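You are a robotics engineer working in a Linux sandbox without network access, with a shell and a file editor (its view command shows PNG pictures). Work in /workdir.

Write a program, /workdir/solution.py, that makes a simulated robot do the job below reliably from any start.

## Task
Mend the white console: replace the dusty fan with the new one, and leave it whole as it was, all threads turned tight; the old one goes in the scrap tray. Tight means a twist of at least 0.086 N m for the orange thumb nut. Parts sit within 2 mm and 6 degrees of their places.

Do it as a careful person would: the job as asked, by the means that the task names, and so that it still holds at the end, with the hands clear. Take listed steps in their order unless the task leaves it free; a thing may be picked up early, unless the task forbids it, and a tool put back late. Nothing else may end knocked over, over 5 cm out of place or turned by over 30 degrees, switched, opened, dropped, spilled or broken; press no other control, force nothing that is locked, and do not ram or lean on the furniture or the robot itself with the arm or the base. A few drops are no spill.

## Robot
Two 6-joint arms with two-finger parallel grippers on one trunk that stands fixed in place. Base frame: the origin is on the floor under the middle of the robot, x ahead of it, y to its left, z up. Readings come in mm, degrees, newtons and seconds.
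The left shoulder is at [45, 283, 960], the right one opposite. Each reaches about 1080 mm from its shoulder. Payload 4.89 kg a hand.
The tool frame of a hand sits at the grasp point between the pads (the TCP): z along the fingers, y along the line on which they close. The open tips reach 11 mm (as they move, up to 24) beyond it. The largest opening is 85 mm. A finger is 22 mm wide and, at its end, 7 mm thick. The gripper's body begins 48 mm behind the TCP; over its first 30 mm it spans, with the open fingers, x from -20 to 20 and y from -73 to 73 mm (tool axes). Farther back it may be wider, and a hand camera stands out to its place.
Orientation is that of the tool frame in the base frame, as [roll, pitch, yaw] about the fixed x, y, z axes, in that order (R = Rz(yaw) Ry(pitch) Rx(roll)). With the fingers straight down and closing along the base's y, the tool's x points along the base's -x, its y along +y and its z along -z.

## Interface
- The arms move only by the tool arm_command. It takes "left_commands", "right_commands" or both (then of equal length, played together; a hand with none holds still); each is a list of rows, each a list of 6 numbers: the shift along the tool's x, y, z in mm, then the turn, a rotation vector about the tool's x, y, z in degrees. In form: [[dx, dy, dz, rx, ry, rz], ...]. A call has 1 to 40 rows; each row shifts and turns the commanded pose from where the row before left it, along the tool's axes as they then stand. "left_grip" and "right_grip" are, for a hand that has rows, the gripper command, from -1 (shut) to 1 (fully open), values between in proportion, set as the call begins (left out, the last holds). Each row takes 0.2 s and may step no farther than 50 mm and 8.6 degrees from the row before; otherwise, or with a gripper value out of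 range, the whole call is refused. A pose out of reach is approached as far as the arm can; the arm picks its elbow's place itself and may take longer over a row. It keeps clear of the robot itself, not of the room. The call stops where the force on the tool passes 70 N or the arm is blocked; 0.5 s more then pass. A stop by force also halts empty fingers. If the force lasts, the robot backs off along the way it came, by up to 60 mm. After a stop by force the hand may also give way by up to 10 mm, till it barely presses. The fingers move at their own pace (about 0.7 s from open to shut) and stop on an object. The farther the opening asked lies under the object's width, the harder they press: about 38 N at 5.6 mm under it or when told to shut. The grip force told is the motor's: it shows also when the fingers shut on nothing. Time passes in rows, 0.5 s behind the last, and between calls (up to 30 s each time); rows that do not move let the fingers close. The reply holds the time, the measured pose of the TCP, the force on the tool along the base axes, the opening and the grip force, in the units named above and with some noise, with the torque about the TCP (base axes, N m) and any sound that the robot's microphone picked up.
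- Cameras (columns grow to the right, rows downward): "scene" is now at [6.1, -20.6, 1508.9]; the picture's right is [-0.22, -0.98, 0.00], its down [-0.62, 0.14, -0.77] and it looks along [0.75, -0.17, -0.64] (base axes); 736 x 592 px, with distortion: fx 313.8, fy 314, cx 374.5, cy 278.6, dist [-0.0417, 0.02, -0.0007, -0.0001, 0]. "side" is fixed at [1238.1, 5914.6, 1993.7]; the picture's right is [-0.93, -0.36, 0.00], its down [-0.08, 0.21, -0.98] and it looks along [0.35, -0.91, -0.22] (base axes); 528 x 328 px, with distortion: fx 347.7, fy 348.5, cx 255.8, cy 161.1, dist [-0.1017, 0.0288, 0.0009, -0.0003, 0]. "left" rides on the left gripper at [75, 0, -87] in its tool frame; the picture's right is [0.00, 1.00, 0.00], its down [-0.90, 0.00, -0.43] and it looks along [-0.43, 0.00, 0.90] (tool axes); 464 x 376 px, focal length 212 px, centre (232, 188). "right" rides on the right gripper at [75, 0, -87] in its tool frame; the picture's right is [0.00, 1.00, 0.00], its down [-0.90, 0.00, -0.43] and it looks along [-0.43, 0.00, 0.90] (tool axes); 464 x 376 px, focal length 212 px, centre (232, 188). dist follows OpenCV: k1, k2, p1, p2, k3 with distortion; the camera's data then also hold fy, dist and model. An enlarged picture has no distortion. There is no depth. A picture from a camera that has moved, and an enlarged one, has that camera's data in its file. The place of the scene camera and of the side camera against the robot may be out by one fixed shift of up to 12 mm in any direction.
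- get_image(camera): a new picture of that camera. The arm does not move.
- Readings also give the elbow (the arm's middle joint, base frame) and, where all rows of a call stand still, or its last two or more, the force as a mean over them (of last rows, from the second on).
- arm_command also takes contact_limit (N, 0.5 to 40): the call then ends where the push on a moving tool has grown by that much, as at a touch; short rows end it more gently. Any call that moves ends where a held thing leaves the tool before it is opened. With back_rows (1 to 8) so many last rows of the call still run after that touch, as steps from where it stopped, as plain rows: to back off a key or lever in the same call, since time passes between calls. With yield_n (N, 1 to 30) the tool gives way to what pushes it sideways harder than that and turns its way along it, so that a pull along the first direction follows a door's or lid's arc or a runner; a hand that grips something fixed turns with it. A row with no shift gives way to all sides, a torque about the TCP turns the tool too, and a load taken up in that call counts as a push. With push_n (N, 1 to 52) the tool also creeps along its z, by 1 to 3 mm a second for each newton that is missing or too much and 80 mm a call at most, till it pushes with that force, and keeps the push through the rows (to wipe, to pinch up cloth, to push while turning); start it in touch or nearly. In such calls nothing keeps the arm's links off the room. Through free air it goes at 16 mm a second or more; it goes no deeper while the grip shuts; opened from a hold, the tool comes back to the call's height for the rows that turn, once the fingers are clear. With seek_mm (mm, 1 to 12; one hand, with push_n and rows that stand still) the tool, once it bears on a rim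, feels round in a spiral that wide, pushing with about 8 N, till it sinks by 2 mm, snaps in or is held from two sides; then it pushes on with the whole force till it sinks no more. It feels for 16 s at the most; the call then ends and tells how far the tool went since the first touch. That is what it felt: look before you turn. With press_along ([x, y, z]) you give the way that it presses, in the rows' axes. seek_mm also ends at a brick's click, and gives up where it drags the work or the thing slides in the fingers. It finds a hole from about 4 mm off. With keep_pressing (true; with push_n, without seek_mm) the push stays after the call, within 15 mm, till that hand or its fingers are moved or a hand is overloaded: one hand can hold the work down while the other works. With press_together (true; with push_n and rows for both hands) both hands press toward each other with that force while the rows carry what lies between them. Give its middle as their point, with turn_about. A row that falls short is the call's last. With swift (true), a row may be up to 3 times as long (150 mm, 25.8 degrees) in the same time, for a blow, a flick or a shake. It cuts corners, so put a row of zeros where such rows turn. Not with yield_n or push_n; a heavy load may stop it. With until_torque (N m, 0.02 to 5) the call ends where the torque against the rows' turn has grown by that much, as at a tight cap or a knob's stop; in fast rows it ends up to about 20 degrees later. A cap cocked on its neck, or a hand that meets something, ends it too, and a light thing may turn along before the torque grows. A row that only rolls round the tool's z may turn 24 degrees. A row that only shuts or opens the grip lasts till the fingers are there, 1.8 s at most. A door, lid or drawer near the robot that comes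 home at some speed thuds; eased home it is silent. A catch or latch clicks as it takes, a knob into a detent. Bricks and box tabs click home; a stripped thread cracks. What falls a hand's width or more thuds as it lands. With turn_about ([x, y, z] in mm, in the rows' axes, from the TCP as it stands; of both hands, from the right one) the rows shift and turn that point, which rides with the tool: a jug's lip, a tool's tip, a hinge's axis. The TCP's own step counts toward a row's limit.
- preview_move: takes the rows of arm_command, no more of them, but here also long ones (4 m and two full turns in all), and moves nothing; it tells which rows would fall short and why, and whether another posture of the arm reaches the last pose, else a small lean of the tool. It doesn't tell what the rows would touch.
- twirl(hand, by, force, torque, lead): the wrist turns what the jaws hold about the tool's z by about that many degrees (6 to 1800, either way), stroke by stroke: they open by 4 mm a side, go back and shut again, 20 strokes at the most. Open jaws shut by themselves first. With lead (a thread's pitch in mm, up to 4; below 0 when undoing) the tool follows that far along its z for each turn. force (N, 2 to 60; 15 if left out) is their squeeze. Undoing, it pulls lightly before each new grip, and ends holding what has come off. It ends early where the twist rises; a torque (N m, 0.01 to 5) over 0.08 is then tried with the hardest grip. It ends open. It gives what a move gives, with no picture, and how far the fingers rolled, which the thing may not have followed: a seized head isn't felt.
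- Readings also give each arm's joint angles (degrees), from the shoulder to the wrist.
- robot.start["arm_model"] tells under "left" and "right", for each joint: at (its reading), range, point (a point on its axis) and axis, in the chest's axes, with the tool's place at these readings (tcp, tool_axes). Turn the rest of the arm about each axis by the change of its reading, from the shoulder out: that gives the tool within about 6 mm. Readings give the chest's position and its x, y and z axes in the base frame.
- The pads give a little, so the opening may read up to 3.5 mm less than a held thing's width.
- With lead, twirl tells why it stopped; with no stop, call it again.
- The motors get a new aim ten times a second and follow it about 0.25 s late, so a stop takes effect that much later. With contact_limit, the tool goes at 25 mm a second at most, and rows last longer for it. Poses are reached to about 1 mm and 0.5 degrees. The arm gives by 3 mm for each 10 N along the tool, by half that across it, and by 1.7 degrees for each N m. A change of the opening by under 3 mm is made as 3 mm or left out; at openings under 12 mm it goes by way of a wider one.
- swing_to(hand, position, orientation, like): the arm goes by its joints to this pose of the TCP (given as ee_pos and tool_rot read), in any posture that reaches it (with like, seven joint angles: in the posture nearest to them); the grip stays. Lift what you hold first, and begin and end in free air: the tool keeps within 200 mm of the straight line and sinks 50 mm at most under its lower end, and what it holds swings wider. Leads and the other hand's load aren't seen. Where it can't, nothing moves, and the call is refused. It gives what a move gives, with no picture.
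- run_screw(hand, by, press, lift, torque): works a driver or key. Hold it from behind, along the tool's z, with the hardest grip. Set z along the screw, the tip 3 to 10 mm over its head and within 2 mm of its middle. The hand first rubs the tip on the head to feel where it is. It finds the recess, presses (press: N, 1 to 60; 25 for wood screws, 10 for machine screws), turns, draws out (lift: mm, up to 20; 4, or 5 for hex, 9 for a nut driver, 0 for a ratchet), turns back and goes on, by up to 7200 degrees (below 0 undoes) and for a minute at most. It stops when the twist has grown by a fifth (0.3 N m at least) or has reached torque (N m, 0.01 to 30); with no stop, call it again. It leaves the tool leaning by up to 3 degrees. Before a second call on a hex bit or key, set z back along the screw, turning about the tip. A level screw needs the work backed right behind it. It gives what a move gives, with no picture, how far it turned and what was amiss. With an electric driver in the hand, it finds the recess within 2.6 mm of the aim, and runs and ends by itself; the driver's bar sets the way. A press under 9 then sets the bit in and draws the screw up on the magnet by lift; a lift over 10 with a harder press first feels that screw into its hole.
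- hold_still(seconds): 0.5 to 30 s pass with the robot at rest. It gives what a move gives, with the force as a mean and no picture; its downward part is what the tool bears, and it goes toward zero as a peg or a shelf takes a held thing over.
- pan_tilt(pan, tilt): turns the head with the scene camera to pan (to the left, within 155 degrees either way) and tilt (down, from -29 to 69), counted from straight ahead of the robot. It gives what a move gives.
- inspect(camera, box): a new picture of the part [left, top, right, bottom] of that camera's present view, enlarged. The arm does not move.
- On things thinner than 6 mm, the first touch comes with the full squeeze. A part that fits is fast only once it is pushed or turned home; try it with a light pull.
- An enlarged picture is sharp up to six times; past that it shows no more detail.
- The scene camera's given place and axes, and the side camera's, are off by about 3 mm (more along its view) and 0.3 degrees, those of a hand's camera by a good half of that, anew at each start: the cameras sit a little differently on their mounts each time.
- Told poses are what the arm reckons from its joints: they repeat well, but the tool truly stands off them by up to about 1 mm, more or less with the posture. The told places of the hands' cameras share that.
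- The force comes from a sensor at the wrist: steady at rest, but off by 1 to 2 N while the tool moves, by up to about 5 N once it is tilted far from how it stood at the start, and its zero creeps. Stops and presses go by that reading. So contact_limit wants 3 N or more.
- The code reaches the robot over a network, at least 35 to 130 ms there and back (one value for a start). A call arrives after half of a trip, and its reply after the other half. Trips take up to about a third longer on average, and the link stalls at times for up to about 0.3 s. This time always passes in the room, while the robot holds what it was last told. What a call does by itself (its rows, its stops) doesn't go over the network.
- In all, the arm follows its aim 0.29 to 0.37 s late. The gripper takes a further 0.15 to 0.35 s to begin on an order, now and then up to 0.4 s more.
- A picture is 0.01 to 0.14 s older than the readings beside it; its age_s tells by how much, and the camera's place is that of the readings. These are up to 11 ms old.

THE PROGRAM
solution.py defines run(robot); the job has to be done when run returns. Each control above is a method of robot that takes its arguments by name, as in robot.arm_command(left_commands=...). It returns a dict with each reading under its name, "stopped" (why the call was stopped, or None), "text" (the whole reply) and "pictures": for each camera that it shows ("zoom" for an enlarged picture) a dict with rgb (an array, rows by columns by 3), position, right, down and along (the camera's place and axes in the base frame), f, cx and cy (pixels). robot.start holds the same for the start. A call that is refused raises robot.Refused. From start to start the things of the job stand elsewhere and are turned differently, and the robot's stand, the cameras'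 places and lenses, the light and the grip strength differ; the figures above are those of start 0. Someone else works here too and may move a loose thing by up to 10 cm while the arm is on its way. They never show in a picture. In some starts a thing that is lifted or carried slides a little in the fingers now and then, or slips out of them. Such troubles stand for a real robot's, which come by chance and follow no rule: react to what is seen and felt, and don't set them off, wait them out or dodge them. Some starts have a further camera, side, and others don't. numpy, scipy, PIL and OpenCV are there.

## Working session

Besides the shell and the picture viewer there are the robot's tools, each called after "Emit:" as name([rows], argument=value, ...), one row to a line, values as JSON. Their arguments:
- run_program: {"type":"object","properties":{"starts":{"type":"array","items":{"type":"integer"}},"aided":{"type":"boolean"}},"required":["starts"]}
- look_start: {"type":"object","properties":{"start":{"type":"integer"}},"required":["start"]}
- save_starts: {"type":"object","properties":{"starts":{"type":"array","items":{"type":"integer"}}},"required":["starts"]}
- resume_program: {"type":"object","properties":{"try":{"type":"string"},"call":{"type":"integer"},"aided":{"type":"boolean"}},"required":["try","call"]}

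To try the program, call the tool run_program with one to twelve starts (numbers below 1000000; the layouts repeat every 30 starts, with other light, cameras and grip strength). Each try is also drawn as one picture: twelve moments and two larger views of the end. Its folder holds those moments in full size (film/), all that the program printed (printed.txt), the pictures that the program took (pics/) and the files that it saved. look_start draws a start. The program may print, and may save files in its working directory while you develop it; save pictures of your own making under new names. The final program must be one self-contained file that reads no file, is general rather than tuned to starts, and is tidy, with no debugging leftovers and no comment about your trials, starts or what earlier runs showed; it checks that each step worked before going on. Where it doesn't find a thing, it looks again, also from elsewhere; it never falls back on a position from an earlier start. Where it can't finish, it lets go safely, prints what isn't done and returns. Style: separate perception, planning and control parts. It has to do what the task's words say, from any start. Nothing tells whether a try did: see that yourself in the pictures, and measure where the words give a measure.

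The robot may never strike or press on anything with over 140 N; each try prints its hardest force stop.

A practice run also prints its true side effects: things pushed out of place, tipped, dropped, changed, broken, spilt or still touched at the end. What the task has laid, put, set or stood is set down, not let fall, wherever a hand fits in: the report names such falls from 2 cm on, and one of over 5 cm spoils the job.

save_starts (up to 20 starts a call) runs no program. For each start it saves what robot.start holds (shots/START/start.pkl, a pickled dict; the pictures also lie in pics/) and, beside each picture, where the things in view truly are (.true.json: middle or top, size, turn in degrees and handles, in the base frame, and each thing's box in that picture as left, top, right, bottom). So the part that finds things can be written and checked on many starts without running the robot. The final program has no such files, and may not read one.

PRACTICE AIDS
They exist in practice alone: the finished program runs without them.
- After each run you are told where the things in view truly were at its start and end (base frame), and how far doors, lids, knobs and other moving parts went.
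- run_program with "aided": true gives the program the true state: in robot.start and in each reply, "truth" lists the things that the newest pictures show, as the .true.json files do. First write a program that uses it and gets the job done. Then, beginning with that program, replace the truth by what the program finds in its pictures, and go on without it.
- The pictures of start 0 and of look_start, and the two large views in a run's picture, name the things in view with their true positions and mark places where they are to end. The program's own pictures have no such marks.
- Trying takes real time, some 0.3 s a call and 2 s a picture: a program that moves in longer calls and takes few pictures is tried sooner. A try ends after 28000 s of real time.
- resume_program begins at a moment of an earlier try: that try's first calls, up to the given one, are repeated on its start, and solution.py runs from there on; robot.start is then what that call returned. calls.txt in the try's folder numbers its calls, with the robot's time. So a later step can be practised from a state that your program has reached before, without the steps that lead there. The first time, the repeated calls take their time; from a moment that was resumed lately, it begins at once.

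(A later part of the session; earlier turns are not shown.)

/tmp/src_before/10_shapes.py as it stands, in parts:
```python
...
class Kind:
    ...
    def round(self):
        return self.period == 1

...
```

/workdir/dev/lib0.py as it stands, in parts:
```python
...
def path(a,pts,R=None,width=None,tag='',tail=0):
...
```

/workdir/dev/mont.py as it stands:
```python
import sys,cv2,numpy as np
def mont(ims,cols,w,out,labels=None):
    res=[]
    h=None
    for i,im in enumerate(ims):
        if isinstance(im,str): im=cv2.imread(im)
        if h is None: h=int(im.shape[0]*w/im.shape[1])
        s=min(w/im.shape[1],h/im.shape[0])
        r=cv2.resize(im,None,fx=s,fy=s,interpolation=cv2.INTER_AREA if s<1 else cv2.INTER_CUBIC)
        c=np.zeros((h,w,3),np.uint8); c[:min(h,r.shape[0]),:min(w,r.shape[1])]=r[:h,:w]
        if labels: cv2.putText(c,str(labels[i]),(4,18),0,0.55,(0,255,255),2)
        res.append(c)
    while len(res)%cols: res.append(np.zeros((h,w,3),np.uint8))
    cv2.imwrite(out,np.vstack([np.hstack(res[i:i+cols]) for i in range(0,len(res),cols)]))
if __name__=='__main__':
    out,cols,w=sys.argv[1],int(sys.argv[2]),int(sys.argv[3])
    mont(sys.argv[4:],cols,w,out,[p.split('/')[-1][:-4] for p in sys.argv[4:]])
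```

Emit:
resume_program(try="060_start111", call=235, aided=true)

```text
start 111: the program ran to its end; ended at 453 s after 0 calls; force stops 1, the hardest at 70 N; side effects: gc nut1 is still touched; picture: runs/062_start111/film.png
truly, at the start (base frame, mm): new fan middle [319.0, -246.0, 757.0], turned -38.0 degrees; fan hatch middle [425.0, -480.0, 821.0], turned -90.0 degrees; scrap top [520.0, -265.0, 754.0], turned -90.0 degrees; blue flat plug middle [564.0, -61.0, 749.0], turned 90.0 degrees; yellow small plug middle [556.0, -99.0, 749.0], turned 90.0 degrees; purple small plug middle [553.0, -23.0, 749.0], turned 90.0 degrees; red flat plug middle [562.0, 15.0, 749.0], turned 90.0 degrees; green small plug middle [552.0, 53.0, 749.0], turned 90.0 degrees; yellow lead middle [697.0, -99.0, 747.0]; purple lead middle [694.0, -23.0, 747.0]; white console middle [425.0, -480.0, 784.0], turned -90.0 degrees; blue lead middle [707.0, -61.0, 747.0]; lead mat middle [700.0, -23.0, 742.0], turned -90.0 degrees; red lead middle [705.0, 15.0, 747.0]; scrap tray middle [520.0, -265.0, 762.0], turned -90.0 degrees; green lead middle [693.0, 53.0, 747.0]
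truly, at the end (base frame, mm): new fan middle [425.0, -480.0, 783.0], turned 0.0 degrees; fan guard middle [426.0, -479.0, 796.0], turned -90.0 degrees; dust filter middle [393.0, -739.0, 757.0], turned -90.0 degrees; orange thumb nut middle [384.0, -316.0, 755.0], turned -115.0 degrees; orange thumb nut middle [451.0, -504.0, 802.0], turned -113.0 degrees; fan hatch middle [382.0, -40.0, 749.0], turned -90.0 degrees; dusty fan middle [521.0, -264.0, 761.0], turned -90.0 degrees; scrap top [520.0, -265.0, 754.0], turned -90.0 degrees; white console middle [425.0, -479.0, 784.0], turned -90.0 degrees; console work board middle [455.0, -480.0, 749.0], turned -90.0 degrees; scrap tray middle [520.0, -265.0, 762.0], turned -90.0 degrees; console leaflet middle [793.0, -420.0, 873.0], turned -105.0 degrees; phone work board middle [770.0, -315.0, 623.0], turned -90.0 degrees; yellow small plug middle [556.0, -99.0, 749.0], turned 90.0 degrees
t: 452.7
left_ee_pos: [400.1, 639.4, 1149.9]
left_tool_rot: [180.0, 0.0, -180.0]
left_contact_force: [0.6, 0.2, -0.5]
left_mean force: [0.4, 0.31, -0.2]
left_ft_torque: [-0.01, 0.08, 0.01]
left_width: 85.2
left_finger_force: 0.1
left_joint angles: [-52.1, -14.9, 0.0, 101.8, 86.9, 90.0, -52.1]
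left_elbow: [-2.0, 329.2, 1371.0]
right_ee_pos: [450.2, -504.4, 821.6]
right_tool_rot: [178.3, -0.2, 90.3]
right_contact_force: [-5.6, -1.5, 8.6]
right_mean force: [-0.74, -0.74, 5.22]
right_ft_torque: [0.07, 0.18, 0.0]
right_width: 14.8
right_finger_force: 37.5
right_joint angles: [-32.5, 6.0, 0.0, 139.1, 146.4, 88.9, 57.2]
right_elbow: [101.9, -438.0, 1383.0]
right joints allow a turn about the tool's z of: [110.0, -230.0]
the right tool went since the first touch: [0.3, 1.1, -0.3]
chest position: [-0.1, 0.0, 960.0]
chest axes: [[1.0, 0.0, 0.0003], [0.0, 1.0, -0.0001], [-0.0003, 0.0001, 1.0]]
head pan, tilt: [-30.0, 54.8]
stops so far: 1, the hardest at 70 N
```

Emit:
resume_program(try="060_start111", call=183, aided=true)

```text
start 111: the program ran to its end; ended at 364 s after 0 calls; force stops 1, the hardest at 70 N; side effects: gc fan is still touched; picture: runs/063_start111/film.png
truly, at the start (base frame, mm): new fan middle [319.0, -246.0, 757.0], turned -38.0 degrees; fan hatch middle [425.0, -480.0, 821.0], turned -90.0 degrees; scrap top [520.0, -265.0, 754.0], turned -90.0 degrees; blue flat plug middle [564.0, -61.0, 749.0], turned 90.0 degrees; yellow small plug middle [556.0, -99.0, 749.0], turned 90.0 degrees; purple small plug middle [553.0, -23.0, 749.0], turned 90.0 degrees; red flat plug middle [562.0, 15.0, 749.0], turned 90.0 degrees; green small plug middle [552.0, 53.0, 749.0], turned 90.0 degrees; yellow lead middle [697.0, -99.0, 747.0]; purple lead middle [694.0, -23.0, 747.0]; white console middle [425.0, -480.0, 784.0], turned -90.0 degrees; blue lead middle [707.0, -61.0, 747.0]; lead mat middle [700.0, -23.0, 742.0], turned -90.0 degrees; red lead middle [705.0, 15.0, 747.0]; scrap tray middle [520.0, -265.0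, 762.0], turned -90.0 degrees; green lead middle [693.0, 53.0, 747.0]
truly, at the end (base frame, mm): new fan middle [424.0, -481.0, 784.0], turned 0.0 degrees; orange thumb nut middle [384.0, -316.0, 755.0], turned -115.0 degrees; fan hatch middle [382.0, -40.0, 749.0], turned -90.0 degrees; dusty fan middle [521.0, -264.0, 761.0], turned -90.0 degrees; scrap top [520.0, -265.0, 754.0], turned -90.0 degrees; white console middle [425.0, -480.0, 784.0], turned -90.0 degrees; console work board middle [455.0, -480.0, 749.0], turned -90.0 degrees; scrap tray middle [520.0, -265.0, 762.0], turned -90.0 degrees; console leaflet middle [793.0, -420.0, 873.0], turned -105.0 degrees; yellow small plug middle [556.0, -99.0, 749.0], turned 90.0 degrees; phone work board middle [770.0, -315.0, 623.0], turned -90.0 degrees; blue flat plug middle [564.0, -61.0, 749.0], turned 90.0 degrees
t: 364.1
left_ee_pos: [400.5, 639.2, 1149.8]
left_tool_rot: [180.0, 0.0, -180.0]
left_contact_force: [0.0, 0.5, -0.2]
left_mean force: [0.21, 0.58, -0.12]
left_ft_torque: [-0.08, 0.0, 0.0]
left_width: 85.2
left_finger_force: 0.1
left_joint angles: [-52.1, -14.9, 0.0, 101.8, 86.9, 90.0, -52.1]
left_elbow: [-2.0, 329.2, 1371.0]
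right_ee_pos: [424.2, -480.9, 800.0]
right_tool_rot: [179.6, 0.0, 89.7]
right_contact_force: [0.1, 0.2, 0.1]
right_mean force: [-0.86, 0.64, 5.06]
right_ft_torque: [0.01, -0.16, 0.04]
right_width: 60.0
right_finger_force: 37.3
right_joint angles: [-30.9, 6.6, 0.0, 143.8, 150.8, 89.8, 59.5]
right_elbow: [104.9, -439.0, 1382.0]
right joints allow a turn about the tool's z of: [110.0, -230.0]
the right tool went since the first touch: [-1.2, -0.1, 0.2]
chest position: [0.1, -0.1, 960.0]
chest axes: [[1.0, -0.0001, 0.0], [0.0001, 1.0, -0.0001], [0.0, 0.0001, 1.0]]
head pan, tilt: [-30.0, 54.8]
stops so far: 1, the hardest at 70 N
stopped in row 2 (right hand): it sank and bears again, or is held from two sides; the commanded pose is now the measured one
```

Emit:
resume_program(try="060_start111", call=182, aided=true)

```text
start 111: the program ran to its end; ended at 356 s after 0 calls; force stops 1, the hardest at 70 N; side effects: gc fan is still touched; picture: runs/064_start111/film.png
truly, at the start (base frame, mm): new fan middle [319.0, -246.0, 757.0], turned -38.0 degrees; fan hatch middle [425.0, -480.0, 821.0], turned -90.0 degrees; scrap top [520.0, -265.0, 754.0], turned -90.0 degrees; blue flat plug middle [564.0, -61.0, 749.0], turned 90.0 degrees; yellow small plug middle [556.0, -99.0, 749.0], turned 90.0 degrees; purple small plug middle [553.0, -23.0, 749.0], turned 90.0 degrees; red flat plug middle [562.0, 15.0, 749.0], turned 90.0 degrees; green small plug middle [552.0, 53.0, 749.0], turned 90.0 degrees; yellow lead middle [697.0, -99.0, 747.0]; purple lead middle [694.0, -23.0, 747.0]; white console middle [425.0, -480.0, 784.0], turned -90.0 degrees; blue lead middle [707.0, -61.0, 747.0]; lead mat middle [700.0, -23.0, 742.0], turned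 -90.0 degrees; red lead middle [705.0, 15.0, 747.0]; scrap tray middle [520.0, -265.0, 762.0], turned -90.0 degrees; green lead middle [693.0, 53.0, 747.0]
truly, at the end (base frame, mm): new fan middle [426.0, -481.0, 807.0], turned 0.0 degrees; orange thumb nut middle [384.0, -316.0, 755.0], turned -115.0 degrees; fan hatch middle [382.0, -40.0, 749.0], turned -90.0 degrees; dusty fan middle [521.0, -264.0, 761.0], turned -90.0 degrees; scrap top [520.0, -265.0, 754.0], turned -90.0 degrees; white console middle [425.0, -480.0, 784.0], turned -90.0 degrees; console work board middle [455.0, -480.0, 749.0], turned -90.0 degrees; scrap tray middle [520.0, -265.0, 762.0], turned -90.0 degrees; console leaflet middle [793.0, -420.0, 873.0], turned -105.0 degrees; yellow small plug middle [556.0, -99.0, 749.0], turned 90.0 degrees; phone work board middle [770.0, -315.0, 623.0], turned -90.0 degrees; blue flat plug middle [564.0, -61.0, 749.0], turned 90.0 degrees
t: 356.3
left_ee_pos: [400.6, 639.1, 1149.9]
left_tool_rot: [180.0, 0.0, -180.0]
left_contact_force: [0.4, 0.3, -0.2]
left_ft_torque: [-0.06, 0.05, 0.0]
left_width: 85.2
left_finger_force: 0.1
left_joint angles: [-52.1, -14.9, 0.0, 101.8, 86.9, 90.0, -52.1]
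left_elbow: [-1.9, 329.1, 1370.9]
right_ee_pos: [425.6, -480.7, 823.2]
right_tool_rot: [180.0, 0.0, 89.5]
right_contact_force: [-0.2, -0.2, -0.7]
right_ft_torque: [0.05, -0.02, 0.0]
right_width: 60.0
right_finger_force: 38.0
right_joint angles: [-30.6, 2.4, 0.0, 142.1, 144.5, 90.0, 59.9]
right_elbow: [79.0, -423.1, 1384.9]
right joints allow a turn about the tool's z of: [110.0, -230.0]
chest position: [0.3, -0.2, 960.0]
chest axes: [[1.0, 0.0, -0.0002], [0.0, 1.0, 0.0001], [0.0002, -0.0001, 1.0]]
head pan, tilt: [-30.0, 54.8]
stops so far: 1, the hardest at 70 N
stopped in row 6 (right hand): the force on the tool changed by as much as was asked; the commanded pose now lies on the row's line, as far along as the tool got
```

```bash
cd /workdir && sed -n 76,88p runs/060_start111/calls.txt; grep -n "#8[0-9] \|#7[6-9] " runs/061_start111/log.txt | cut -c1-230
```

```text
76 158.3 s arm_command
77 160.0 s arm_command
78 161.0 s arm_command
79 163.6 s arm_command
80 165.3 s arm_command
81 166.7 s arm_command
82 170.4 s arm_command
83 173.0 s arm_command
84 174.0 s arm_command
85 175.3 s arm_command
86 177.1 s arm_command
87 177.1 s get_image
88 177.3 s inspect
144:  #76 t152  n15 {'t_grip': -1.0} [-25.19 -25.01   4.43] y-131.15 t0.12 j-168 F [-0.9, 0.0, -0.2] Tz -0.01 w 16.0 38.2 
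146:  #77 t153  n2 {} [-25.19 -25.01   4.53] y-131.25 t0.12 j-168 F [-0.3, -0.2, -6.6] Tz 0.01 w 16.0 38.0 
147:  #78 t157  n15 {'t_grip': -0.44} [-24.79 -24.81   4.03] y-107.15 t0.22 j168 F [-0.4, 0.4, 1.0] Tz 0.0 w 24.0 0.1 
148:  #79 t161  n15 {'t_grip': -1.0} [-24.99 -24.91   4.13] y-130.85 t0.19 j-168 F [0.3, 0.3, 0.3] Tz 0.04 w 15.2 37.0 
150:  #80 t162  n2 {} [-24.78 -25.11   6.03] y-131.05 t0.19 j-168 F [-0.4, -0.3, 0.4] Tz 0.0 w 15.2 38.3 
152:  #81 t164  n5 {'_limit': 9.6} [-24.96 -25.01  16.93] y-131.05 t0.19 j-168 F [-0.1, -0.5, -0.9] Tz 0.02 w 15.2 37.9 
154:  #82 t165  n2 {} [-24.69 -25.03  50.23] y-131.05 t0.19 j-168 F [-0.6, -0.3, -0.3] Tz -0.01 w 15.2 37.6 
157:  #83 t167  n10 {} [-24.79 -25.23  50.33] y0.15 t0.12 j61 F [-0.6, -0.5, -0.1] Tz 0.0 w 15.2 37.6 
159:  #84 t169  n5 {} [-164.08  -40.34   50.22] y-0.25 t0.32 j85 F [-0.8, -0.8, 0.2] Tz 0.0 w 15.2 37.5 
162:  #85 t170  n4 {} [-164.21  -39.72  -12.58] y0.25 t0.19 j85 F [-0.1, -0.6, -0.2] Tz 0.01 w 15.2 38.3 
164:  #86 t174  n18 {'_limit': 4.0} [-163.48  -39.6   -42.79] y0.25 t0.19 j84 F [-0.3, -0.5, 0.9] Tz 0.02 w 15.2 37.9 stopped in row 15 touch
166:  #87 t175  n1 {'t_grip': -0.36} [-163.48  -39.7   -42.79] y0.25 t0.19 j84 F [-0.3, -0.4, 0.6] Tz 0.01 w 26.8 0.1 
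168:  #88 t176  n2 {} [-163.41  -39.22  -13.09] y0.25 t0.11 j84 F [-0.9, -0.1, 0.0] Tz -0.01 w 26.8 0.1 
172:  #89 t177  n3 {} [-163.28  -39.84   50.91] y0.25 t0.08 j84 F [-0.5, -0.2, -0.5] Tz 0.01 w 26.8 0.1 
```

Emit:
resume_program(try="060_start111", call=83, aided=true)

```text
start 111: the program ran to its end; ended at 173 s after 0 calls; force stops 1, the hardest at 70 N; side effects: none; picture: runs/065_start111/film.png
truly, at the start (base frame, mm): new fan middle [319.0, -246.0, 757.0], turned -38.0 degrees; fan hatch middle [425.0, -480.0, 821.0], turned -90.0 degrees; scrap top [520.0, -265.0, 754.0], turned -90.0 degrees; blue flat plug middle [564.0, -61.0, 749.0], turned 90.0 degrees; yellow small plug middle [556.0, -99.0, 749.0], turned 90.0 degrees; purple small plug middle [553.0, -23.0, 749.0], turned 90.0 degrees; red flat plug middle [562.0, 15.0, 749.0], turned 90.0 degrees; green small plug middle [552.0, 53.0, 749.0], turned 90.0 degrees; yellow lead middle [697.0, -99.0, 747.0]; purple lead middle [694.0, -23.0, 747.0]; white console middle [425.0, -480.0, 784.0], turned -90.0 degrees; blue lead middle [707.0, -61.0, 747.0]; lead mat middle [700.0, -23.0, 742.0], turned -90.0 degrees; red lead middle [705.0, 15.0, 747.0]; scrap tray middle [520.0, -265.0, 762.0], turned -90.0 degrees; green lead middle [693.0, 53.0, 747.0]
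truly, at the end (base frame, mm): new fan middle [319.0, -246.0, 757.0], turned -38.0 degrees; orange thumb nut middle [384.0, -316.0, 755.0], turned -115.0 degrees; fan hatch middle [382.0, -40.0, 749.0], turned -90.0 degrees; scrap top [520.0, -265.0, 754.0], turned -90.0 degrees; scrap tray middle [520.0, -265.0, 762.0], turned -90.0 degrees; white console middle [425.0, -480.0, 784.0], turned -90.0 degrees; console work board middle [455.0, -480.0, 749.0], turned -90.0 degrees; yellow small plug middle [556.0, -99.0, 749.0], turned 90.0 degrees; blue flat plug middle [564.0, -61.0, 749.0], turned 90.0 degrees; purple small plug middle [553.0, -23.0, 749.0], turned 90.0 degrees; red flat plug middle [562.0, 15.0, 749.0], turned 90.0 degrees; yellow lead middle [697.0, -99.0, 747.0]; green small plug middle [552.0, 53.0, 749.0], turned 90.0 degrees; blue lead middle [707.0, -61.0, 747.0]; console leaflet middle [793.0, -420.0, 873.0], turned -105.0 degrees; phone work board middle [770.0, -315.0, 623.0], turned -90.0 degrees
t: 173.0
left_ee_pos: [400.3, 639.3, 1149.9]
left_tool_rot: [180.0, 0.0, -180.0]
left_contact_force: [0.2, 0.2, 0.1]
left_mean force: [0.17, 0.35, 0.15]
left_ft_torque: [-0.04, 0.04, 0.0]
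left_width: 85.2
left_finger_force: 0.1
left_joint angles: [-52.2, -14.9, 0.0, 101.8, 86.9, 90.0, -52.2]
left_elbow: [-2.0, 329.2, 1371.0]
right_ee_pos: [384.3, -316.6, 774.3]
right_tool_rot: [-179.9, 0.2, 90.1]
right_contact_force: [-1.0, 0.1, -0.1]
right_mean force: [-0.65, -0.07, 0.14]
right_ft_torque: [-0.01, -0.14, 0.04]
right_width: 26.8
right_finger_force: 0.1
right_joint angles: [-5.3, 9.0, 0.0, 148.9, 157.9, 90.3, 84.7]
right_elbow: [126.9, -419.0, 1380.0]
right joints allow a turn about the tool's z of: [90.0, -260.0]
chest position: [0.1, -0.1, 960.0]
chest axes: [[1.0, 0.0, 0.0], [0.0, 1.0, 0.0], [0.0, 0.0, 1.0]]
head pan, tilt: [-30.0, 54.8]
stops so far: 1, the hardest at 70 N
```

```bash
cd /workdir && python3 - <<'E'
def rd(p):
    r=[l.split() for l in open(p)]; t=[float(x[1]) for x in r]
    return [(int(x[0]),x[3][:3],round(b-a,1)) for x,a,b in zip(r,[0]+t,t)]
a=rd('runs/060_start111/calls.txt'); b=rd('runs/061_start111/calls.txt')
for i in range(84):
    j=i if i<41 else (i+1 if i<59 else i+4)
    print(a[i],b[j])
E
sed -n 1,146p runs/061_start111/log.txt | grep "^  #" | cut -c1-200
```

```text
(1, 'arm', 1.4) (1, 'arm', 1.5)
(2, 'arm', 4.3) (2, 'arm', 4.2)
(3, 'arm', 4.2) (3, 'arm', 4.5)
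(4, 'get', 0.1) (4, 'get', 0.0)
(5, 'arm', 4.4) (5, 'arm', 4.5)
(6, 'arm', 1.4) (6, 'arm', 1.5)
(7, 'arm', 3.0) (7, 'arm', 3.0)
(8, 'arm', 1.1) (8, 'arm', 1.0)
(9, 'arm', 2.2) (9, 'arm', 2.2)
(10, 'arm', 2.0) (10, 'arm', 1.5)
(11, 'get', 0.0) (11, 'get', 0.0)
(12, 'arm', 2.7) (12, 'arm', 2.7)
(13, 'arm', 1.2) (13, 'arm', 1.2)
(14, 'get', 0.1) (14, 'get', 0.1)
(15, 'arm', 2.3) (15, 'arm', 2.2)
(16, 'get', 0.0) (16, 'get', 0.1)
(17, 'arm', 4.3) (17, 'arm', 4.3)
(18, 'get', 0.1) (18, 'get', 0.1)
(19, 'arm', 4.2) (19, 'arm', 4.1)
(20, 'get', 0.0) (20, 'get', 0.1)
(21, 'arm', 2.6) (21, 'arm', 2.6)
(22, 'get', 0.0) (22, 'get', 0.0)
(23, 'arm', 1.5) (23, 'arm', 1.5)
(24, 'arm', 1.2) (24, 'arm', 1.2)
(25, 'arm', 2.0) (25, 'arm', 2.0)
(26, 'arm', 1.3) (26, 'arm', 1.3)
(27, 'arm', 1.2) (27, 'arm', 1.2)
(28, 'arm', 2.0) (28, 'arm', 2.0)
(29, 'arm', 1.1) (29, 'arm', 1.1)
(30, 'arm', 3.0) (30, 'arm', 3.0)
(31, 'ins', 0.1) (31, 'ins', 0.0)
(32, 'arm', 1.8) (32, 'arm', 2.0)
(33, 'arm', 3.6) (33, 'arm', 3.3)
(34, 'arm', 1.2) (34, 'arm', 1.3)
(35, 'arm', 1.0) (35, 'arm', 1.0)
(36, 'arm', 1.3) (36, 'arm', 1.2)
(37, 'arm', 3.0) (37, 'arm', 3.1)
(38, 'get', 0.1) (38, 'get', 0.0)
(39, 'arm', 1.9) (39, 'arm', 2.1)
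(40, 'arm', 2.1) (40, 'arm', 2.0)
(41, 'arm', 1.6) (41, 'arm', 1.2)
(42, 'arm', 1.2) (43, 'arm', 1.3)
(43, 'arm', 1.3) (44, 'arm', 1.2)
(44, 'arm', 2.0) (45, 'arm', 2.0)
(45, 'arm', 1.0) (46, 'arm', 1.1)
(46, 'arm', 2.3) (47, 'arm', 2.2)
(47, 'ins', 0.0) (48, 'ins', 0.1)
(48, 'arm', 1.9) (49, 'arm', 1.9)
(49, 'arm', 3.5) (50, 'arm', 3.4)
(50, 'arm', 1.4) (51, 'arm', 1.4)
(51, 'arm', 1.0) (52, 'arm', 1.0)
(52, 'arm', 1.3) (53, 'arm', 1.3)
(53, 'arm', 2.2) (54, 'arm', 2.2)
(54, 'get', 0.1) (55, 'get', 0.1)
(55, 'ins', 0.1) (56, 'ins', 0.1)
(56, 'arm', 1.3) (57, 'arm', 1.3)
(57, 'arm', 1.6) (58, 'arm', 1.6)
(58, 'arm', 1.3) (59, 'arm', 1.3)
(59, 'arm', 2.4) (60, 'arm', 2.6)
(60, 'arm', 1.8) (64, 'arm', 1.8)
(61, 'arm', 4.3) (65, 'arm', 4.1)
(62, 'arm', 4.4) (66, 'arm', 4.0)
(63, 'arm', 4.0) (67, 'arm', 4.2)
(64, 'arm', 4.1) (68, 'arm', 4.1)
(65, 'arm', 4.2) (69, 'arm', 4.2)
(66, 'arm', 4.5) (70, 'arm', 4.0)
(67, 'arm', 4.2) (71, 'arm', 4.3)
(68, 'arm', 4.0) (72, 'arm', 4.0)
(69, 'arm', 4.2) (73, 'arm', 4.0)
(70, 'arm', 1.0) (74, 'arm', 1.1)
(71, 'arm', 4.5) (75, 'arm', 4.4)
(72, 'arm', 4.0) (76, 'arm', 4.1)
(73, 'arm', 1.0) (77, 'arm', 1.0)
(74, 'arm', 4.6) (78, 'arm', 4.2)
(75, 'arm', 4.0) (79, 'arm', 4.1)
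(76, 'arm', 1.0) (80, 'arm', 1.0)
(77, 'arm', 1.7) (81, 'arm', 1.7)
(78, 'arm', 1.0) (82, 'arm', 1.0)
(79, 'arm', 2.6) (83, 'arm', 2.6)
(80, 'arm', 1.7) (84, 'arm', 1.6)
(81, 'arm', 1.4) (85, 'arm', 1.5)
(82, 'arm', 3.7) (86, 'arm', 3.6)
(83, 'arm', 2.6) (87, 'arm', 1.2)
(84, 'arm', 1.0) (88, 'arm', 1.1)
  #1 t2 LEFT n4 {} [ 555.4  -74.  1149.9] y-180.00 t0.00 [34. 28.  0. 54. 82. 90. 34.] F [0.0, 0.5, -0.7] FR [-0.4, -0.6, -0.3] w 85.2 0.1 
  #2 t6 LEFT n18 {} [ 400.6  639.4 1149.6] y-180.00 t0.10 [-52. -15.   0. 102.  87.  90. -52.] F [0.1, -0.1, -0.1] FR [-0.8, -0.8, -0.1] w 85.2 0.1 
  #3 t10  n13 {'t_grip': 1.0} [-80.1  -0.3 159.9] y0.00 t0.28 j71 F [-0.2, -1.6, 0.6] Tz -0.01 w 85.2 0.1 
  #4 view 1
  #5 t15  n5 {'t_grip': 1.0} [-0.2  0.4 74.8] y0.00 t0.32 j60 F [-0.2, -0.4, -0.1] Tz -0.01 w 85.2 0.1 
  #6 t16  n4 {'t_grip': -0.67} [-94.7  -0.5  49.7] y0.00 t0.10 j75 F [-0.4, 0.2, 0.7] Tz 0.0 w 14.0 0.0 
  #7 t19  n20 {'_limit': 4.0} [-94.3   0.1  24.2] y-0.10 t0.10 j75 F [-0.8, -0.8, 0.6] Tz 0.0 w 14.0 0.0 stopped in row 12 touch
  #8 t20  n2 {} [-94.4  -0.   50.5] y-0.10 t0.14 j75 F [-0.2, -0.6, -0.3] Tz -0.01 w 14.0 0.1 
  #9 t22  n8 {} [-94.5  -0.   50.6] y-179.70 t0.00 j-106 F [-0.8, -0.9, -0.5] Tz -0.03 w 14.0 0.0 
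  #10 t24  n4 {'t_grip': 1.0} [-0.1 -0.4 61.9] y179.80 t0.10 j-120 F [-0.5, -0.3, -0.2] Tz 0.0 w 85.2 0.0 
  #11 view 2
  #12 t27  n8 {} [ 0.  -0.3 61.8] y-0.20 t0.20 j60 F [0.1, -0.2, -0.4] Tz 0.0 w 85.2 0.1 
  #13 t28  n3 {'t_grip': 1.0} [ 0.  -0.3 61.8] y0.00 t0.20 j60 F [0.2, -0.2, -0.5] Tz 0.0 w 85.2 0.0 
  #14 view 3
  #15 t30  n6 {'t_grip': 1.0} [-130.12    0.42  159.83] y0.03 t0.09 j80 F [-0.3, -0.3, 0.2] Tz 0.01 w 85.2 0.1 
  #16 view 4
  #17 t34  n8 {'t_grip': 1.0} [-390.19  -50.63  160.58] y0.03 t0.09 j119 F [-0.7, -0.8, 0.1] Tz -0.02 w 85.2 0.0 
  #18 view 5
  #19 t39  n16 {'t_grip': 1.0} [261.08   0.05 158.43] y0.03 t0.13 j33 F [-0.3, -0.9, -0.6] Tz 0.01 w 85.2 0.0 
  #20 view 6
  #21 t41  n8 {'t_grip': 1.0} [-0.11  0.83 50.7 ] y0.03 t0.30 j59 F [0.4, -0.5, 0.2] Tz 0.0 w 85.2 0.0 
  #22 view 7
  #23 t43  n3 {'t_grip': -0.41} [ 0.31 -0.57 50.53] y0.03 t0.31 j59 F [0.3, -0.8, -0.1] Tz -0.01 w 25.2 0.0 
  #24 t44  n3 {'_limit': 6} [ 0.19  0.33 41.44] y0.03 t0.44 j60 F [-0.6, -0.6, -0.1] Tz 0.01 w 25.2 0.1 
  #25 t46  n7 {'_limit': 6} [ 0.56  0.23 25.43] y0.03 t0.44 j60 F [-1.1, -0.6, 0.7] Tz 0.01 w 25.2 0.1 
  #26 t47  n1 {'t_grip': -0.64} [ 0.56  0.23 25.43] y0.03 t0.44 j60 F [-1.1, -0.4, 0.8] Tz 0.01 w 15.2 0.1 
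  #27 t49  n1 {'t_grip': -1.0} [ 0.56 -0.27 25.33] y0.03 t0.40 j60 F [-3.4, -0.3, 0.0] Tz 0.03 w 14.0 38.3 
  #28 t51  n7 {'_limit': 40.0} [-0.11  0.43 40.64] y0.03 t0.36 j60 F [-0.7, -0.4, -1.5] Tz 0.02 w 14.0 37.8  heard: pop
  #29 t52  n2 {} [ 0.01  0.73 51.64] y0.03 t0.44 j60 F [-0.3, -0.9, -1.2] Tz -0.01 w 14.0 37.7 
  #30 t55  n12 {} [-439.17  -44.03   52.19] y0.03 t0.31 j124 F [-0.7, -0.5, -0.3] Tz -0.01 w 14.0 37.7 
  #31 view 8 zoom
  #32 t57  n4 {} [-440.1   -44.72  -16.71] y0.03 t0.31 j124 F [-0.7, -0.2, 0.0] Tz 0.02 w 14.0 37.7 
  #33 t60  n18 {'_limit': 4.0} [-440.36  -44.31  -45.81] y0.03 t0.31 j124 F [-0.5, -0.7, -0.2] Tz 0.01 w 14.0 37.9 stopped in row 14 touch
  #34 t61  n1 {'t_grip': -0.41} [-440.36  -44.31  -45.91] y0.03 t0.31 j124 F [-0.7, -0.8, 0.1] Tz 0.01 w 24.8 0.0 
  #35 t62  n2 {} [-439.9   -44.42  -15.91] y0.03 t0.31 j124 F [0.5, -0.2, -0.7] Tz 0.0 w 24.8 0.1 
  #36 t64  n3 {} [-439.67  -44.73   51.19] y-0.07 t0.31 j124 F [-0.2, 0.1, -1.3] Tz -0.01 w 24.8 0.1 
  #37 t67  n12 {'t_grip': 1.0} [ 0.21  0.03 51.04] y0.03 t0.08 j60 F [-0.8, -0.2, 0.0] Tz 0.0 w 85.2 0.0 
  #38 view 9
  #39 t69  n3 {'t_grip': -0.46} [ 0.4   0.31 49.93] y0.05 t0.09 j60 F [-0.5, -0.6, -0.4] Tz 0.01 w 22.8 0.1 
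  #40 t71  n7 {'_limit': 6} [ 0.54  1.02 25.83] y0.05 t0.09 j60 F [-0.8, -0.2, 0.7] Tz 0.01 w 22.8 0.1 
  #41 t72  n3 {} [ 0.04  0.12 25.93] y-0.25 t0.04 j60 F [-0.8, -0.6, -0.6] Tz -0.01 w 22.8 0.0 
  #42 t74  n5 {'_limit': 6} [-0.19 -0.18 13.33] y-0.25 t0.09 j60 F [-1.1, -1.2, 0.5] Tz 0.01 w 22.8 0.0 
  #43 t75  n1 {'t_grip': -0.68} [-0.19 -0.18 13.33] y-0.25 t0.09 j60 F [-0.9, -1.0, 0.5] Tz 0.01 w 14.0 0.1 
  #44 t76  n1 {'t_grip': -1.0} [-0.19 -0.18 13.33] y-0.25 t0.04 j60 F [-1.0, -1.2, 0.7] Tz -0.01 w 12.0 37.9 
  #45 t78  n7 {'_limit': 16.0} [ 0.15  0.52 29.23] y-0.25 t0.09 j60 F [-0.7, -0.4, -1.1] Tz -0.02 w 12.0 37.5 
  #46 t79  n2 {} [-0.    0.31 50.23] y-0.25 t0.04 j60 F [0.1, -1.0, -1.2] Tz -0.02 w 12.0 37.9 
  #47 t81  n8 {} [260.22 -31.46  48.68] y0.25 t0.20 j29 F [0.1, -0.3, -0.5] Tz 0.0 w 12.0 37.8 
  #48 view 10 zoom
  #49 t83  n4 {} [258.49 -31.54  -6.81] y0.25 t0.13 j29 F [-0.5, -0.8, -0.9] Tz 0.0 w 12.0 37.8 
  #50 t87  n18 {'_limit': 4.0} [258.51 -32.04 -37.21] y0.25 t0.13 j29 F [-0.4, -0.5, 0.6] Tz 0.0 w 12.0 37.9 stopped in row 14 touch
  #51 t88  n1 {'t_grip': -0.46} [258.51 -31.94 -37.21] y0.25 t0.13 j29 F [-0.4, -0.2, 0.4] Tz 0.0 w 22.8 0.1 
  #52 t89  n2 {} [258.59 -32.04  -7.51] y0.25 t0.13 j29 F [-0.2, -0.1, -0.9] Tz -0.02 w 22.8 0.1 
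  #53 t90  n3 {} [259.13 -32.06  49.79] y0.25 t0.27 j29 F [-0.8, -0.6, -0.7] Tz -0.01 w 22.8 0.1 
  #54 t93  n8 {'t_grip': 1.0} [ 0.1   0.71 50.93] y-0.15 t0.24 j60 F [-1.0, -1.2, -0.3] Tz 0.01 w 85.2 0.0 
  #55 view 11
  #56 view 12 zoom
  #57 t94  n3 {'t_grip': 1.0} [-24.59 -25.23  50.33] y-0.15 t0.22 j61 F [0.1, 0.1, 0.0] Tz 0.0 w 85.2 0.1 
  #58 t96  n5 {} [-24.39 -25.23  50.23] y-107.15 t0.34 j168 F [-0.3, 0.1, -0.1] Tz -0.01 w 85.2 0.1 
  #59 t97  n3 {'t_grip': -0.36} [-25.49 -24.53  50.33] y-107.05 t0.13 j168 F [-0.7, -0.2, 0.3] Tz -0.01 w 27.2 0.1 
  #60 t100  n10 {'_limit': 6} [-24.57 -24.11  13.63] y-107.05 t0.44 j168 F [-1.0, 0.1, -0.1] Tz 0.0 w 27.2 0.0 
  #61 t101  n3 {} [-24.37 -24.81  13.83] y-107.05 t0.44 j168 F [-0.9, 0.4, -0.1] Tz 0.0 w 27.2 0.1 
  #62 t102  n3 {} [-24.37 -24.81  14.13] y-107.25 t0.32 j168 F [-0.4, -0.4, -0.8] Tz 0.01 w 27.2 0.1 
  #63 t103  n3 {} [-24.77 -25.11  14.23] y-107.25 t0.32 j168 F [-1.0, -0.1, 0.2] Tz 0.01 w 27.2 0.1 
  #64 t105  n6 {'_limit': 6} [-24.9  -24.81   0.23] y-107.25 t0.32 j168 F [-0.7, -1.1, 0.4] Tz -0.01 w 27.2 0.1 
  #65 t109  n15 {'t_grip': -1.0} [-25.1  -25.01   0.53] y-130.95 t0.19 j-168 F [-1.4, 0.2, -0.3] Tz 0.01 w 15.2 37.8 
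  #66 t113  n15 {'t_grip': -0.44} [-24.99 -25.31   1.43] y-107.25 t0.15 j168 F [-0.2, 0.3, 0.1] Tz 0.01 w 24.0 0.1 
  #67 t117  n15 {'t_grip': -1.0} [-25.19 -25.01   1.93] y-131.15 t0.19 j-168 F [-1.3, 0.1, 0.6] Tz 0.0 w 16.0 37.8 
  #68 t122  n15 {'t_grip': -0.44} [-24.69 -24.81   1.73] y-107.45 t0.34 j168 F [-0.8, -0.3, -0.3] Tz 0.0 w 23.6 0.0 
  #69 t126  n15 {'t_grip': -1.0} [-24.89 -24.61   2.33] y-130.75 t0.06 j-168 F [-0.5, 0.5, 3.6] Tz -0.01 w 15.2 38.0 
  #70 t130  n15 {'t_grip': -0.44} [-24.99 -25.21   1.73] y-107.45 t0.03 j169 F [-0.7, -0.6, 0.3] Tz 0.01 w 24.0 0.0 
  #71 t134  n15 {'t_grip': -1.0} [-25.19 -25.21   2.33] y-130.75 t0.06 j-168 F [-1.6, -0.1, 3.2] Tz -0.02 w 16.0 37.5 
  #72 t138  n15 {'t_grip': -0.44} [-24.99 -24.81   3.03] y-107.25 t0.12 j168 F [-0.7, -0.6, -0.3] Tz -0.01 w 23.6 0.1 
  #73 t142  n15 {'t_grip': -1.0} [-24.99 -24.81   3.43] y-130.95 t0.18 j-168 F [-1.1, -0.7, 2.7] Tz -0.01 w 14.8 37.7 
  #74 t143  n2 {} [-24.99 -24.81   3.43] y-130.95 t0.16 j-168 F [0.8, 0.1, -6.7] Tz 0.0 w 14.8 37.3 
  #75 t148  n15 {'t_grip': -0.44} [-24.79 -25.01   3.73] y-107.15 t0.25 j168 F [-0.6, -0.9, -0.1] Tz 0.01 w 24.0 0.1 
  #76 t152  n15 {'t_grip': -1.0} [-25.19 -25.01   4.43] y-131.15 t0.12 j-168 F [-0.9, 0.0, -0.2] Tz -0.01 w 16.0 38.2 
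  #77 t153  n2 {} [-25.19 -25.01   4.53] y-131.25 t0.12 j-168 F [-0.3, -0.2, -6.6] Tz 0.01 w 16.0 38.0 
```

Emit:
resume_program(try="060_start111", call=82, aided=true)

```text
start 111: the program ran to its end; ended at 170 s after 0 calls; force stops 1, the hardest at 70 N; side effects: console board is still touched; gc nut0 is still touched; picture: runs/066_start111/film.png
truly, at the start (base frame, mm): new fan middle [319.0, -246.0, 757.0], turned -38.0 degrees; fan hatch middle [425.0, -480.0, 821.0], turned -90.0 degrees; scrap top [520.0, -265.0, 754.0], turned -90.0 degrees; blue flat plug middle [564.0, -61.0, 749.0], turned 90.0 degrees; yellow small plug middle [556.0, -99.0, 749.0], turned 90.0 degrees; purple small plug middle [553.0, -23.0, 749.0], turned 90.0 degrees; red flat plug middle [562.0, 15.0, 749.0], turned 90.0 degrees; green small plug middle [552.0, 53.0, 749.0], turned 90.0 degrees; yellow lead middle [697.0, -99.0, 747.0]; purple lead middle [694.0, -23.0, 747.0]; white console middle [425.0, -480.0, 784.0], turned -90.0 degrees; blue lead middle [707.0, -61.0, 747.0]; lead mat middle [700.0, -23.0, 742.0], turned -90.0 degrees; red lead middle [705.0, 15.0, 747.0]; scrap tray middle [520.0, -265.0, 762.0], turned -90.0 degrees; green lead middle [693.0, 53.0, 747.0]
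truly, at the end (base frame, mm): new fan middle [319.0, -246.0, 757.0], turned -38.0 degrees; orange thumb nut middle [385.0, -316.0, 755.0], turned -115.0 degrees; fan hatch middle [382.0, -40.0, 749.0], turned -90.0 degrees; scrap top [520.0, -265.0, 754.0], turned -90.0 degrees; scrap tray middle [520.0, -265.0, 762.0], turned -90.0 degrees; white console middle [425.0, -480.0, 784.0], turned -90.0 degrees; console work board middle [455.0, -480.0, 749.0], turned -90.0 degrees; yellow small plug middle [556.0, -99.0, 749.0], turned 90.0 degrees; blue flat plug middle [564.0, -61.0, 749.0], turned 90.0 degrees; purple small plug middle [553.0, -23.0, 749.0], turned 90.0 degrees; red flat plug middle [562.0, 15.0, 749.0], turned 90.0 degrees; yellow lead middle [697.0, -99.0, 747.0]; green small plug middle [552.0, 53.0, 749.0], turned 90.0 degrees; blue lead middle [707.0, -61.0, 747.0]; console leaflet middle [793.0, -420.0, 873.0], turned -105.0 degrees; phone work board middle [770.0, -315.0, 623.0], turned -90.0 degrees
t: 170.4
left_ee_pos: [400.4, 639.2, 1149.8]
left_tool_rot: [180.0, 0.0, -180.0]
left_contact_force: [0.3, 0.4, -0.6]
left_ft_torque: [-0.06, 0.02, 0.01]
left_width: 85.2
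left_finger_force: 0.1
left_joint angles: [-52.1, -14.9, 0.0, 101.8, 86.9, 90.0, -52.1]
left_elbow: [-0.9, 329.1, 1370.9]
right_ee_pos: [385.1, -316.3, 775.6]
right_tool_rot: [179.9, 0.1, 90.1]
right_contact_force: [2.1, -1.0, 1.5]
right_ft_torque: [0.11, 0.15, 0.03]
right_width: 14.8
right_finger_force: 38.2
right_joint angles: [-5.4, 8.7, 0.0, 148.9, 157.7, 90.1, 84.6]
right_elbow: [125.0, -419.1, 1379.9]
right joints allow a turn about the tool's z of: [90.0, -260.0]
chest position: [-0.0, -0.1, 960.0]
chest axes: [[1.0, 0.0, 0.0001], [0.0, 1.0, 0.0], [-0.0001, 0.0, 1.0]]
head pan, tilt: [-30.0, 54.8]
stops so far: 1, the hardest at 70 N
stopped in row 16 (right hand): the force on the tool passed its limit at 70 N (the readings are from after the stop); the commanded pose is now the measured one
```

```bash
cd /workdir && ls runs/060_start113/pics | grep png | tr '\n' ' '; python3 - <<'E'
def rd(p):
    r=[l.split() for l in open(p)]; t=[float(x[1]) for x in r]
    return [(int(x[0]),x[3][:3],round(b-a,1)) for x,a,b in zip(r,[0]+t,t)]
a=rd('/workdir/runs/060_start113/calls.txt')
cur=[]
for x in a:
    if x[1]=='arm': cur.append(x[2])
    else:
        print(cur,x[0],x[1]); cur=[]
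E
```

```text
000_left.png 000_right.png 000_scene.png 000_side.png 005_right.png 014_right.png 018_right.png 020_right.png 023_right.png 025_right.png 028_right.png 039_zoom.png 048_right.png 059_zoom.png 068_right.png 069_zoom.png 112_right.png 113_zoom.png 149_right.png 151_zoom.png 153_zoom.png 162_zoom.png 164_zoom.png 171_zoom.png 173_zoom.png 180_zoom.png 182_zoom.png 189_zoom.png 191_zoom.png 211_right.png 212_zoom.png 222_zoom.png 230_right.png 231_zoom.png 241_zoom.png 243_zoom.png 244_zoom.png 252_zoom.png 254_zoom.png 256_zoom.png 258_zoom.png 262_zoom.png 264_zoom.png 274_right.png 275_zoom.png 283_right.png 284_zoom.png 286_zoom.png 288_zoom.png 298_right.png 299_zoom.png 308_right.png 309_zoom.png 312_zoom.png 314_zoom.png 323_right.png 368_right.png 369_zoom.png 372_zoom.png 374_zoom.png 383_right.png 425_right.png 426_zoom.png 428_zoom.png 430_zoom.png 439_right.png 447_right.png 449_zoom.png 451_zoom.png 460_right.png 470_right.png 472_zoom.png 474_zoom.png 477_zoom.png 479_zoom.png 481_right.png [1.3, 3.3, 3.7] 4 get
[4.4, 2.1, 3.1, 1.1, 2.3, 2.0] 11 get
[2.7, 1.3] 14 get
[2.3] 16 get
[4.5] 18 get
[4.2] 20 get
[2.8] 22 get
[1.5, 1.1, 2.0, 1.3, 1.3, 2.1, 1.1, 2.2] 31 ins
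[2.0, 3.4, 1.3, 1.1, 1.3, 2.2] 38 get
[2.1, 2.1, 1.7, 1.3, 1.2, 2.1, 1.1, 3.1] 47 ins
[2.0, 3.5, 1.3, 1.1, 1.3, 3.1] 54 get
[] 55 ins
[1.4, 1.6, 1.9, 2.7, 1.9, 4.3, 4.5, 4.3, 4.0, 4.1, 4.1, 4.1, 4.2, 4.1, 1.1, 4.5, 4.4, 1.1, 4.5, 4.1, 1.0, 1.7, 1.1, 2.7, 2.3, 1.5, 3.5, 1.3, 1.0, 1.3, 2.3] 87 get
[] 88 ins
[1.3, 1.7, 1.3, 2.5, 1.8, 4.3, 4.2, 4.3, 4.1, 4.1, 4.0, 4.1, 3.9, 4.1, 1.1, 4.7, 4.0, 1.1, 4.1, 4.4, 1.1, 1.6, 1.1, 2.7, 2.7, 1.3, 1.4, 1.3, 1.7] 118 get
[2.4] 120 ins
[1.5] 122 ins
[2.7, 4.7, 1.2, 1.3, 1.2, 1.3, 2.1] 130 ins
[1.4] 132 ins
[2.1, 4.7, 1.4, 1.3, 2.0] 138 ins
[1.5] 140 ins
[2.1, 4.6, 1.3, 1.3, 2.1] 146 ins
[1.5] 148 ins
[2.8, 4.7, 1.3, 1.1, 1.3, 1.5] 155 ins
[1.5] 157 ins
[2.0, 4.7, 1.3, 1.2, 1.3, 1.9, 1.3, 1.3, 1.6, 1.3, 1.5, 1.5, 3.4, 1.5, 1.1, 1.3, 2.5] 175 get
[] 176 ins
[1.3, 2.7, 1.7, 1.4, 1.3, 1.9, 1.1, 2.8] 185 ins
[2.0, 3.5, 1.3, 1.1, 1.3, 2.9] 192 get
[] 193 ins
[1.4, 3.5, 1.3, 2.1, 1.6, 1.9, 3.1, 1.0, 1.9] 203 ins
[1.5] 205 ins
[] 206 ins
[2.1, 3.0, 1.2, 1.1, 1.3, 1.6] 213 ins
[1.5] 215 ins
[5.0] 217 ins
[1.5] 219 ins
[4.4, 2.1] 222 ins
[1.4] 224 ins
[4.1, 4.7, 1.9, 1.2, 2.1, 3.1, 1.3, 2.1] 233 get
[] 234 ins
[1.6, 1.3, 3.8, 1.5, 1.3, 1.3, 1.3] 242 get
[] 243 ins
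[2.5] 245 ins
[1.5] 247 ins
[5.5, 5.3, 1.7, 1.2, 1.5, 1.9, 1.3, 2.9] 256 get
[] 257 ins
[1.7, 1.3, 1.2, 2.7, 1.3, 1.3, 1.3, 2.0] 266 get
[] 267 ins
[2.4] 269 ins
[1.5] 271 ins
[2.7, 4.7, 1.9, 1.3, 1.2, 1.7, 1.3, 2.7] 280 get
[1.2, 1.4, 1.9, 4.2, 1.1, 2.6, 1.1, 1.3, 1.3, 1.3, 1.1, 1.4, 1.3, 0.8, 3.9, 4.3, 4.5, 4.3, 5.7, 4.2, 4.3, 5.3, 4.1, 4.3, 4.4, 4.4, 3.0, 2.7, 1.7, 1.2, 1.3, 1.3, 1.3, 1.2, 1.3, 1.3, 1.3, 1.3, 1.2, 2.5, 1.9] 322 get
[] 323 ins
[2.1] 325 ins
[1.5] 327 ins
[3.0, 4.6, 1.9, 1.3, 1.3, 1.7, 1.2, 2.3] 336 get
[1.2, 1.3, 1.9, 4.2, 1.1, 2.7, 1.0, 1.5, 1.2, 1.2, 0.9, 4.1, 4.1, 4.2, 4.3, 4.3, 4.3, 5.1, 5.1, 4.4, 4.3, 4.9, 4.8, 3.1, 2.9, 1.5, 1.2, 1.3, 1.3, 1.3, 1.3, 1.4, 1.3, 1.3, 1.2, 1.3, 2.5, 1.9] 375 get
[] 376 ins
[2.7] 378 ins
[1.5] 380 ins
[3.6, 5.1, 1.7, 1.2, 1.5, 2.1, 1.3, 3.0] 389 get
[1.7, 2.8, 1.4, 1.3, 1.1, 1.9] 396 get
[2.7] 398 ins
[1.5] 400 ins
[3.2, 4.3, 2.1, 1.3, 1.3, 2.1, 1.2, 2.3] 409 get
[1.8, 1.2, 1.3, 1.3, 2.1, 2.0, 1.7, 1.0, 1.9] 419 get
[2.1] 421 ins
[1.5] 423 ins
[5.0] 425 ins
[1.5] 427 ins
[6.4] 429 get
```

```bash
cd /workdir && python3 - <<'E'
import sys,cv2
sys.path.insert(0,'dev')
from mont import mont
tags='149_right 151_zoom 153_zoom 162_zoom 164_zoom 171_zoom 173_zoom 180_zoom 182_zoom 189_zoom 191_zoom 211_right'.split()
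mont([cv2.imread(f'runs/060_start113/pics/{t}.png') for t in tags],4,400,'dev/t.png',tags)
E
```

```text
(no output)
```

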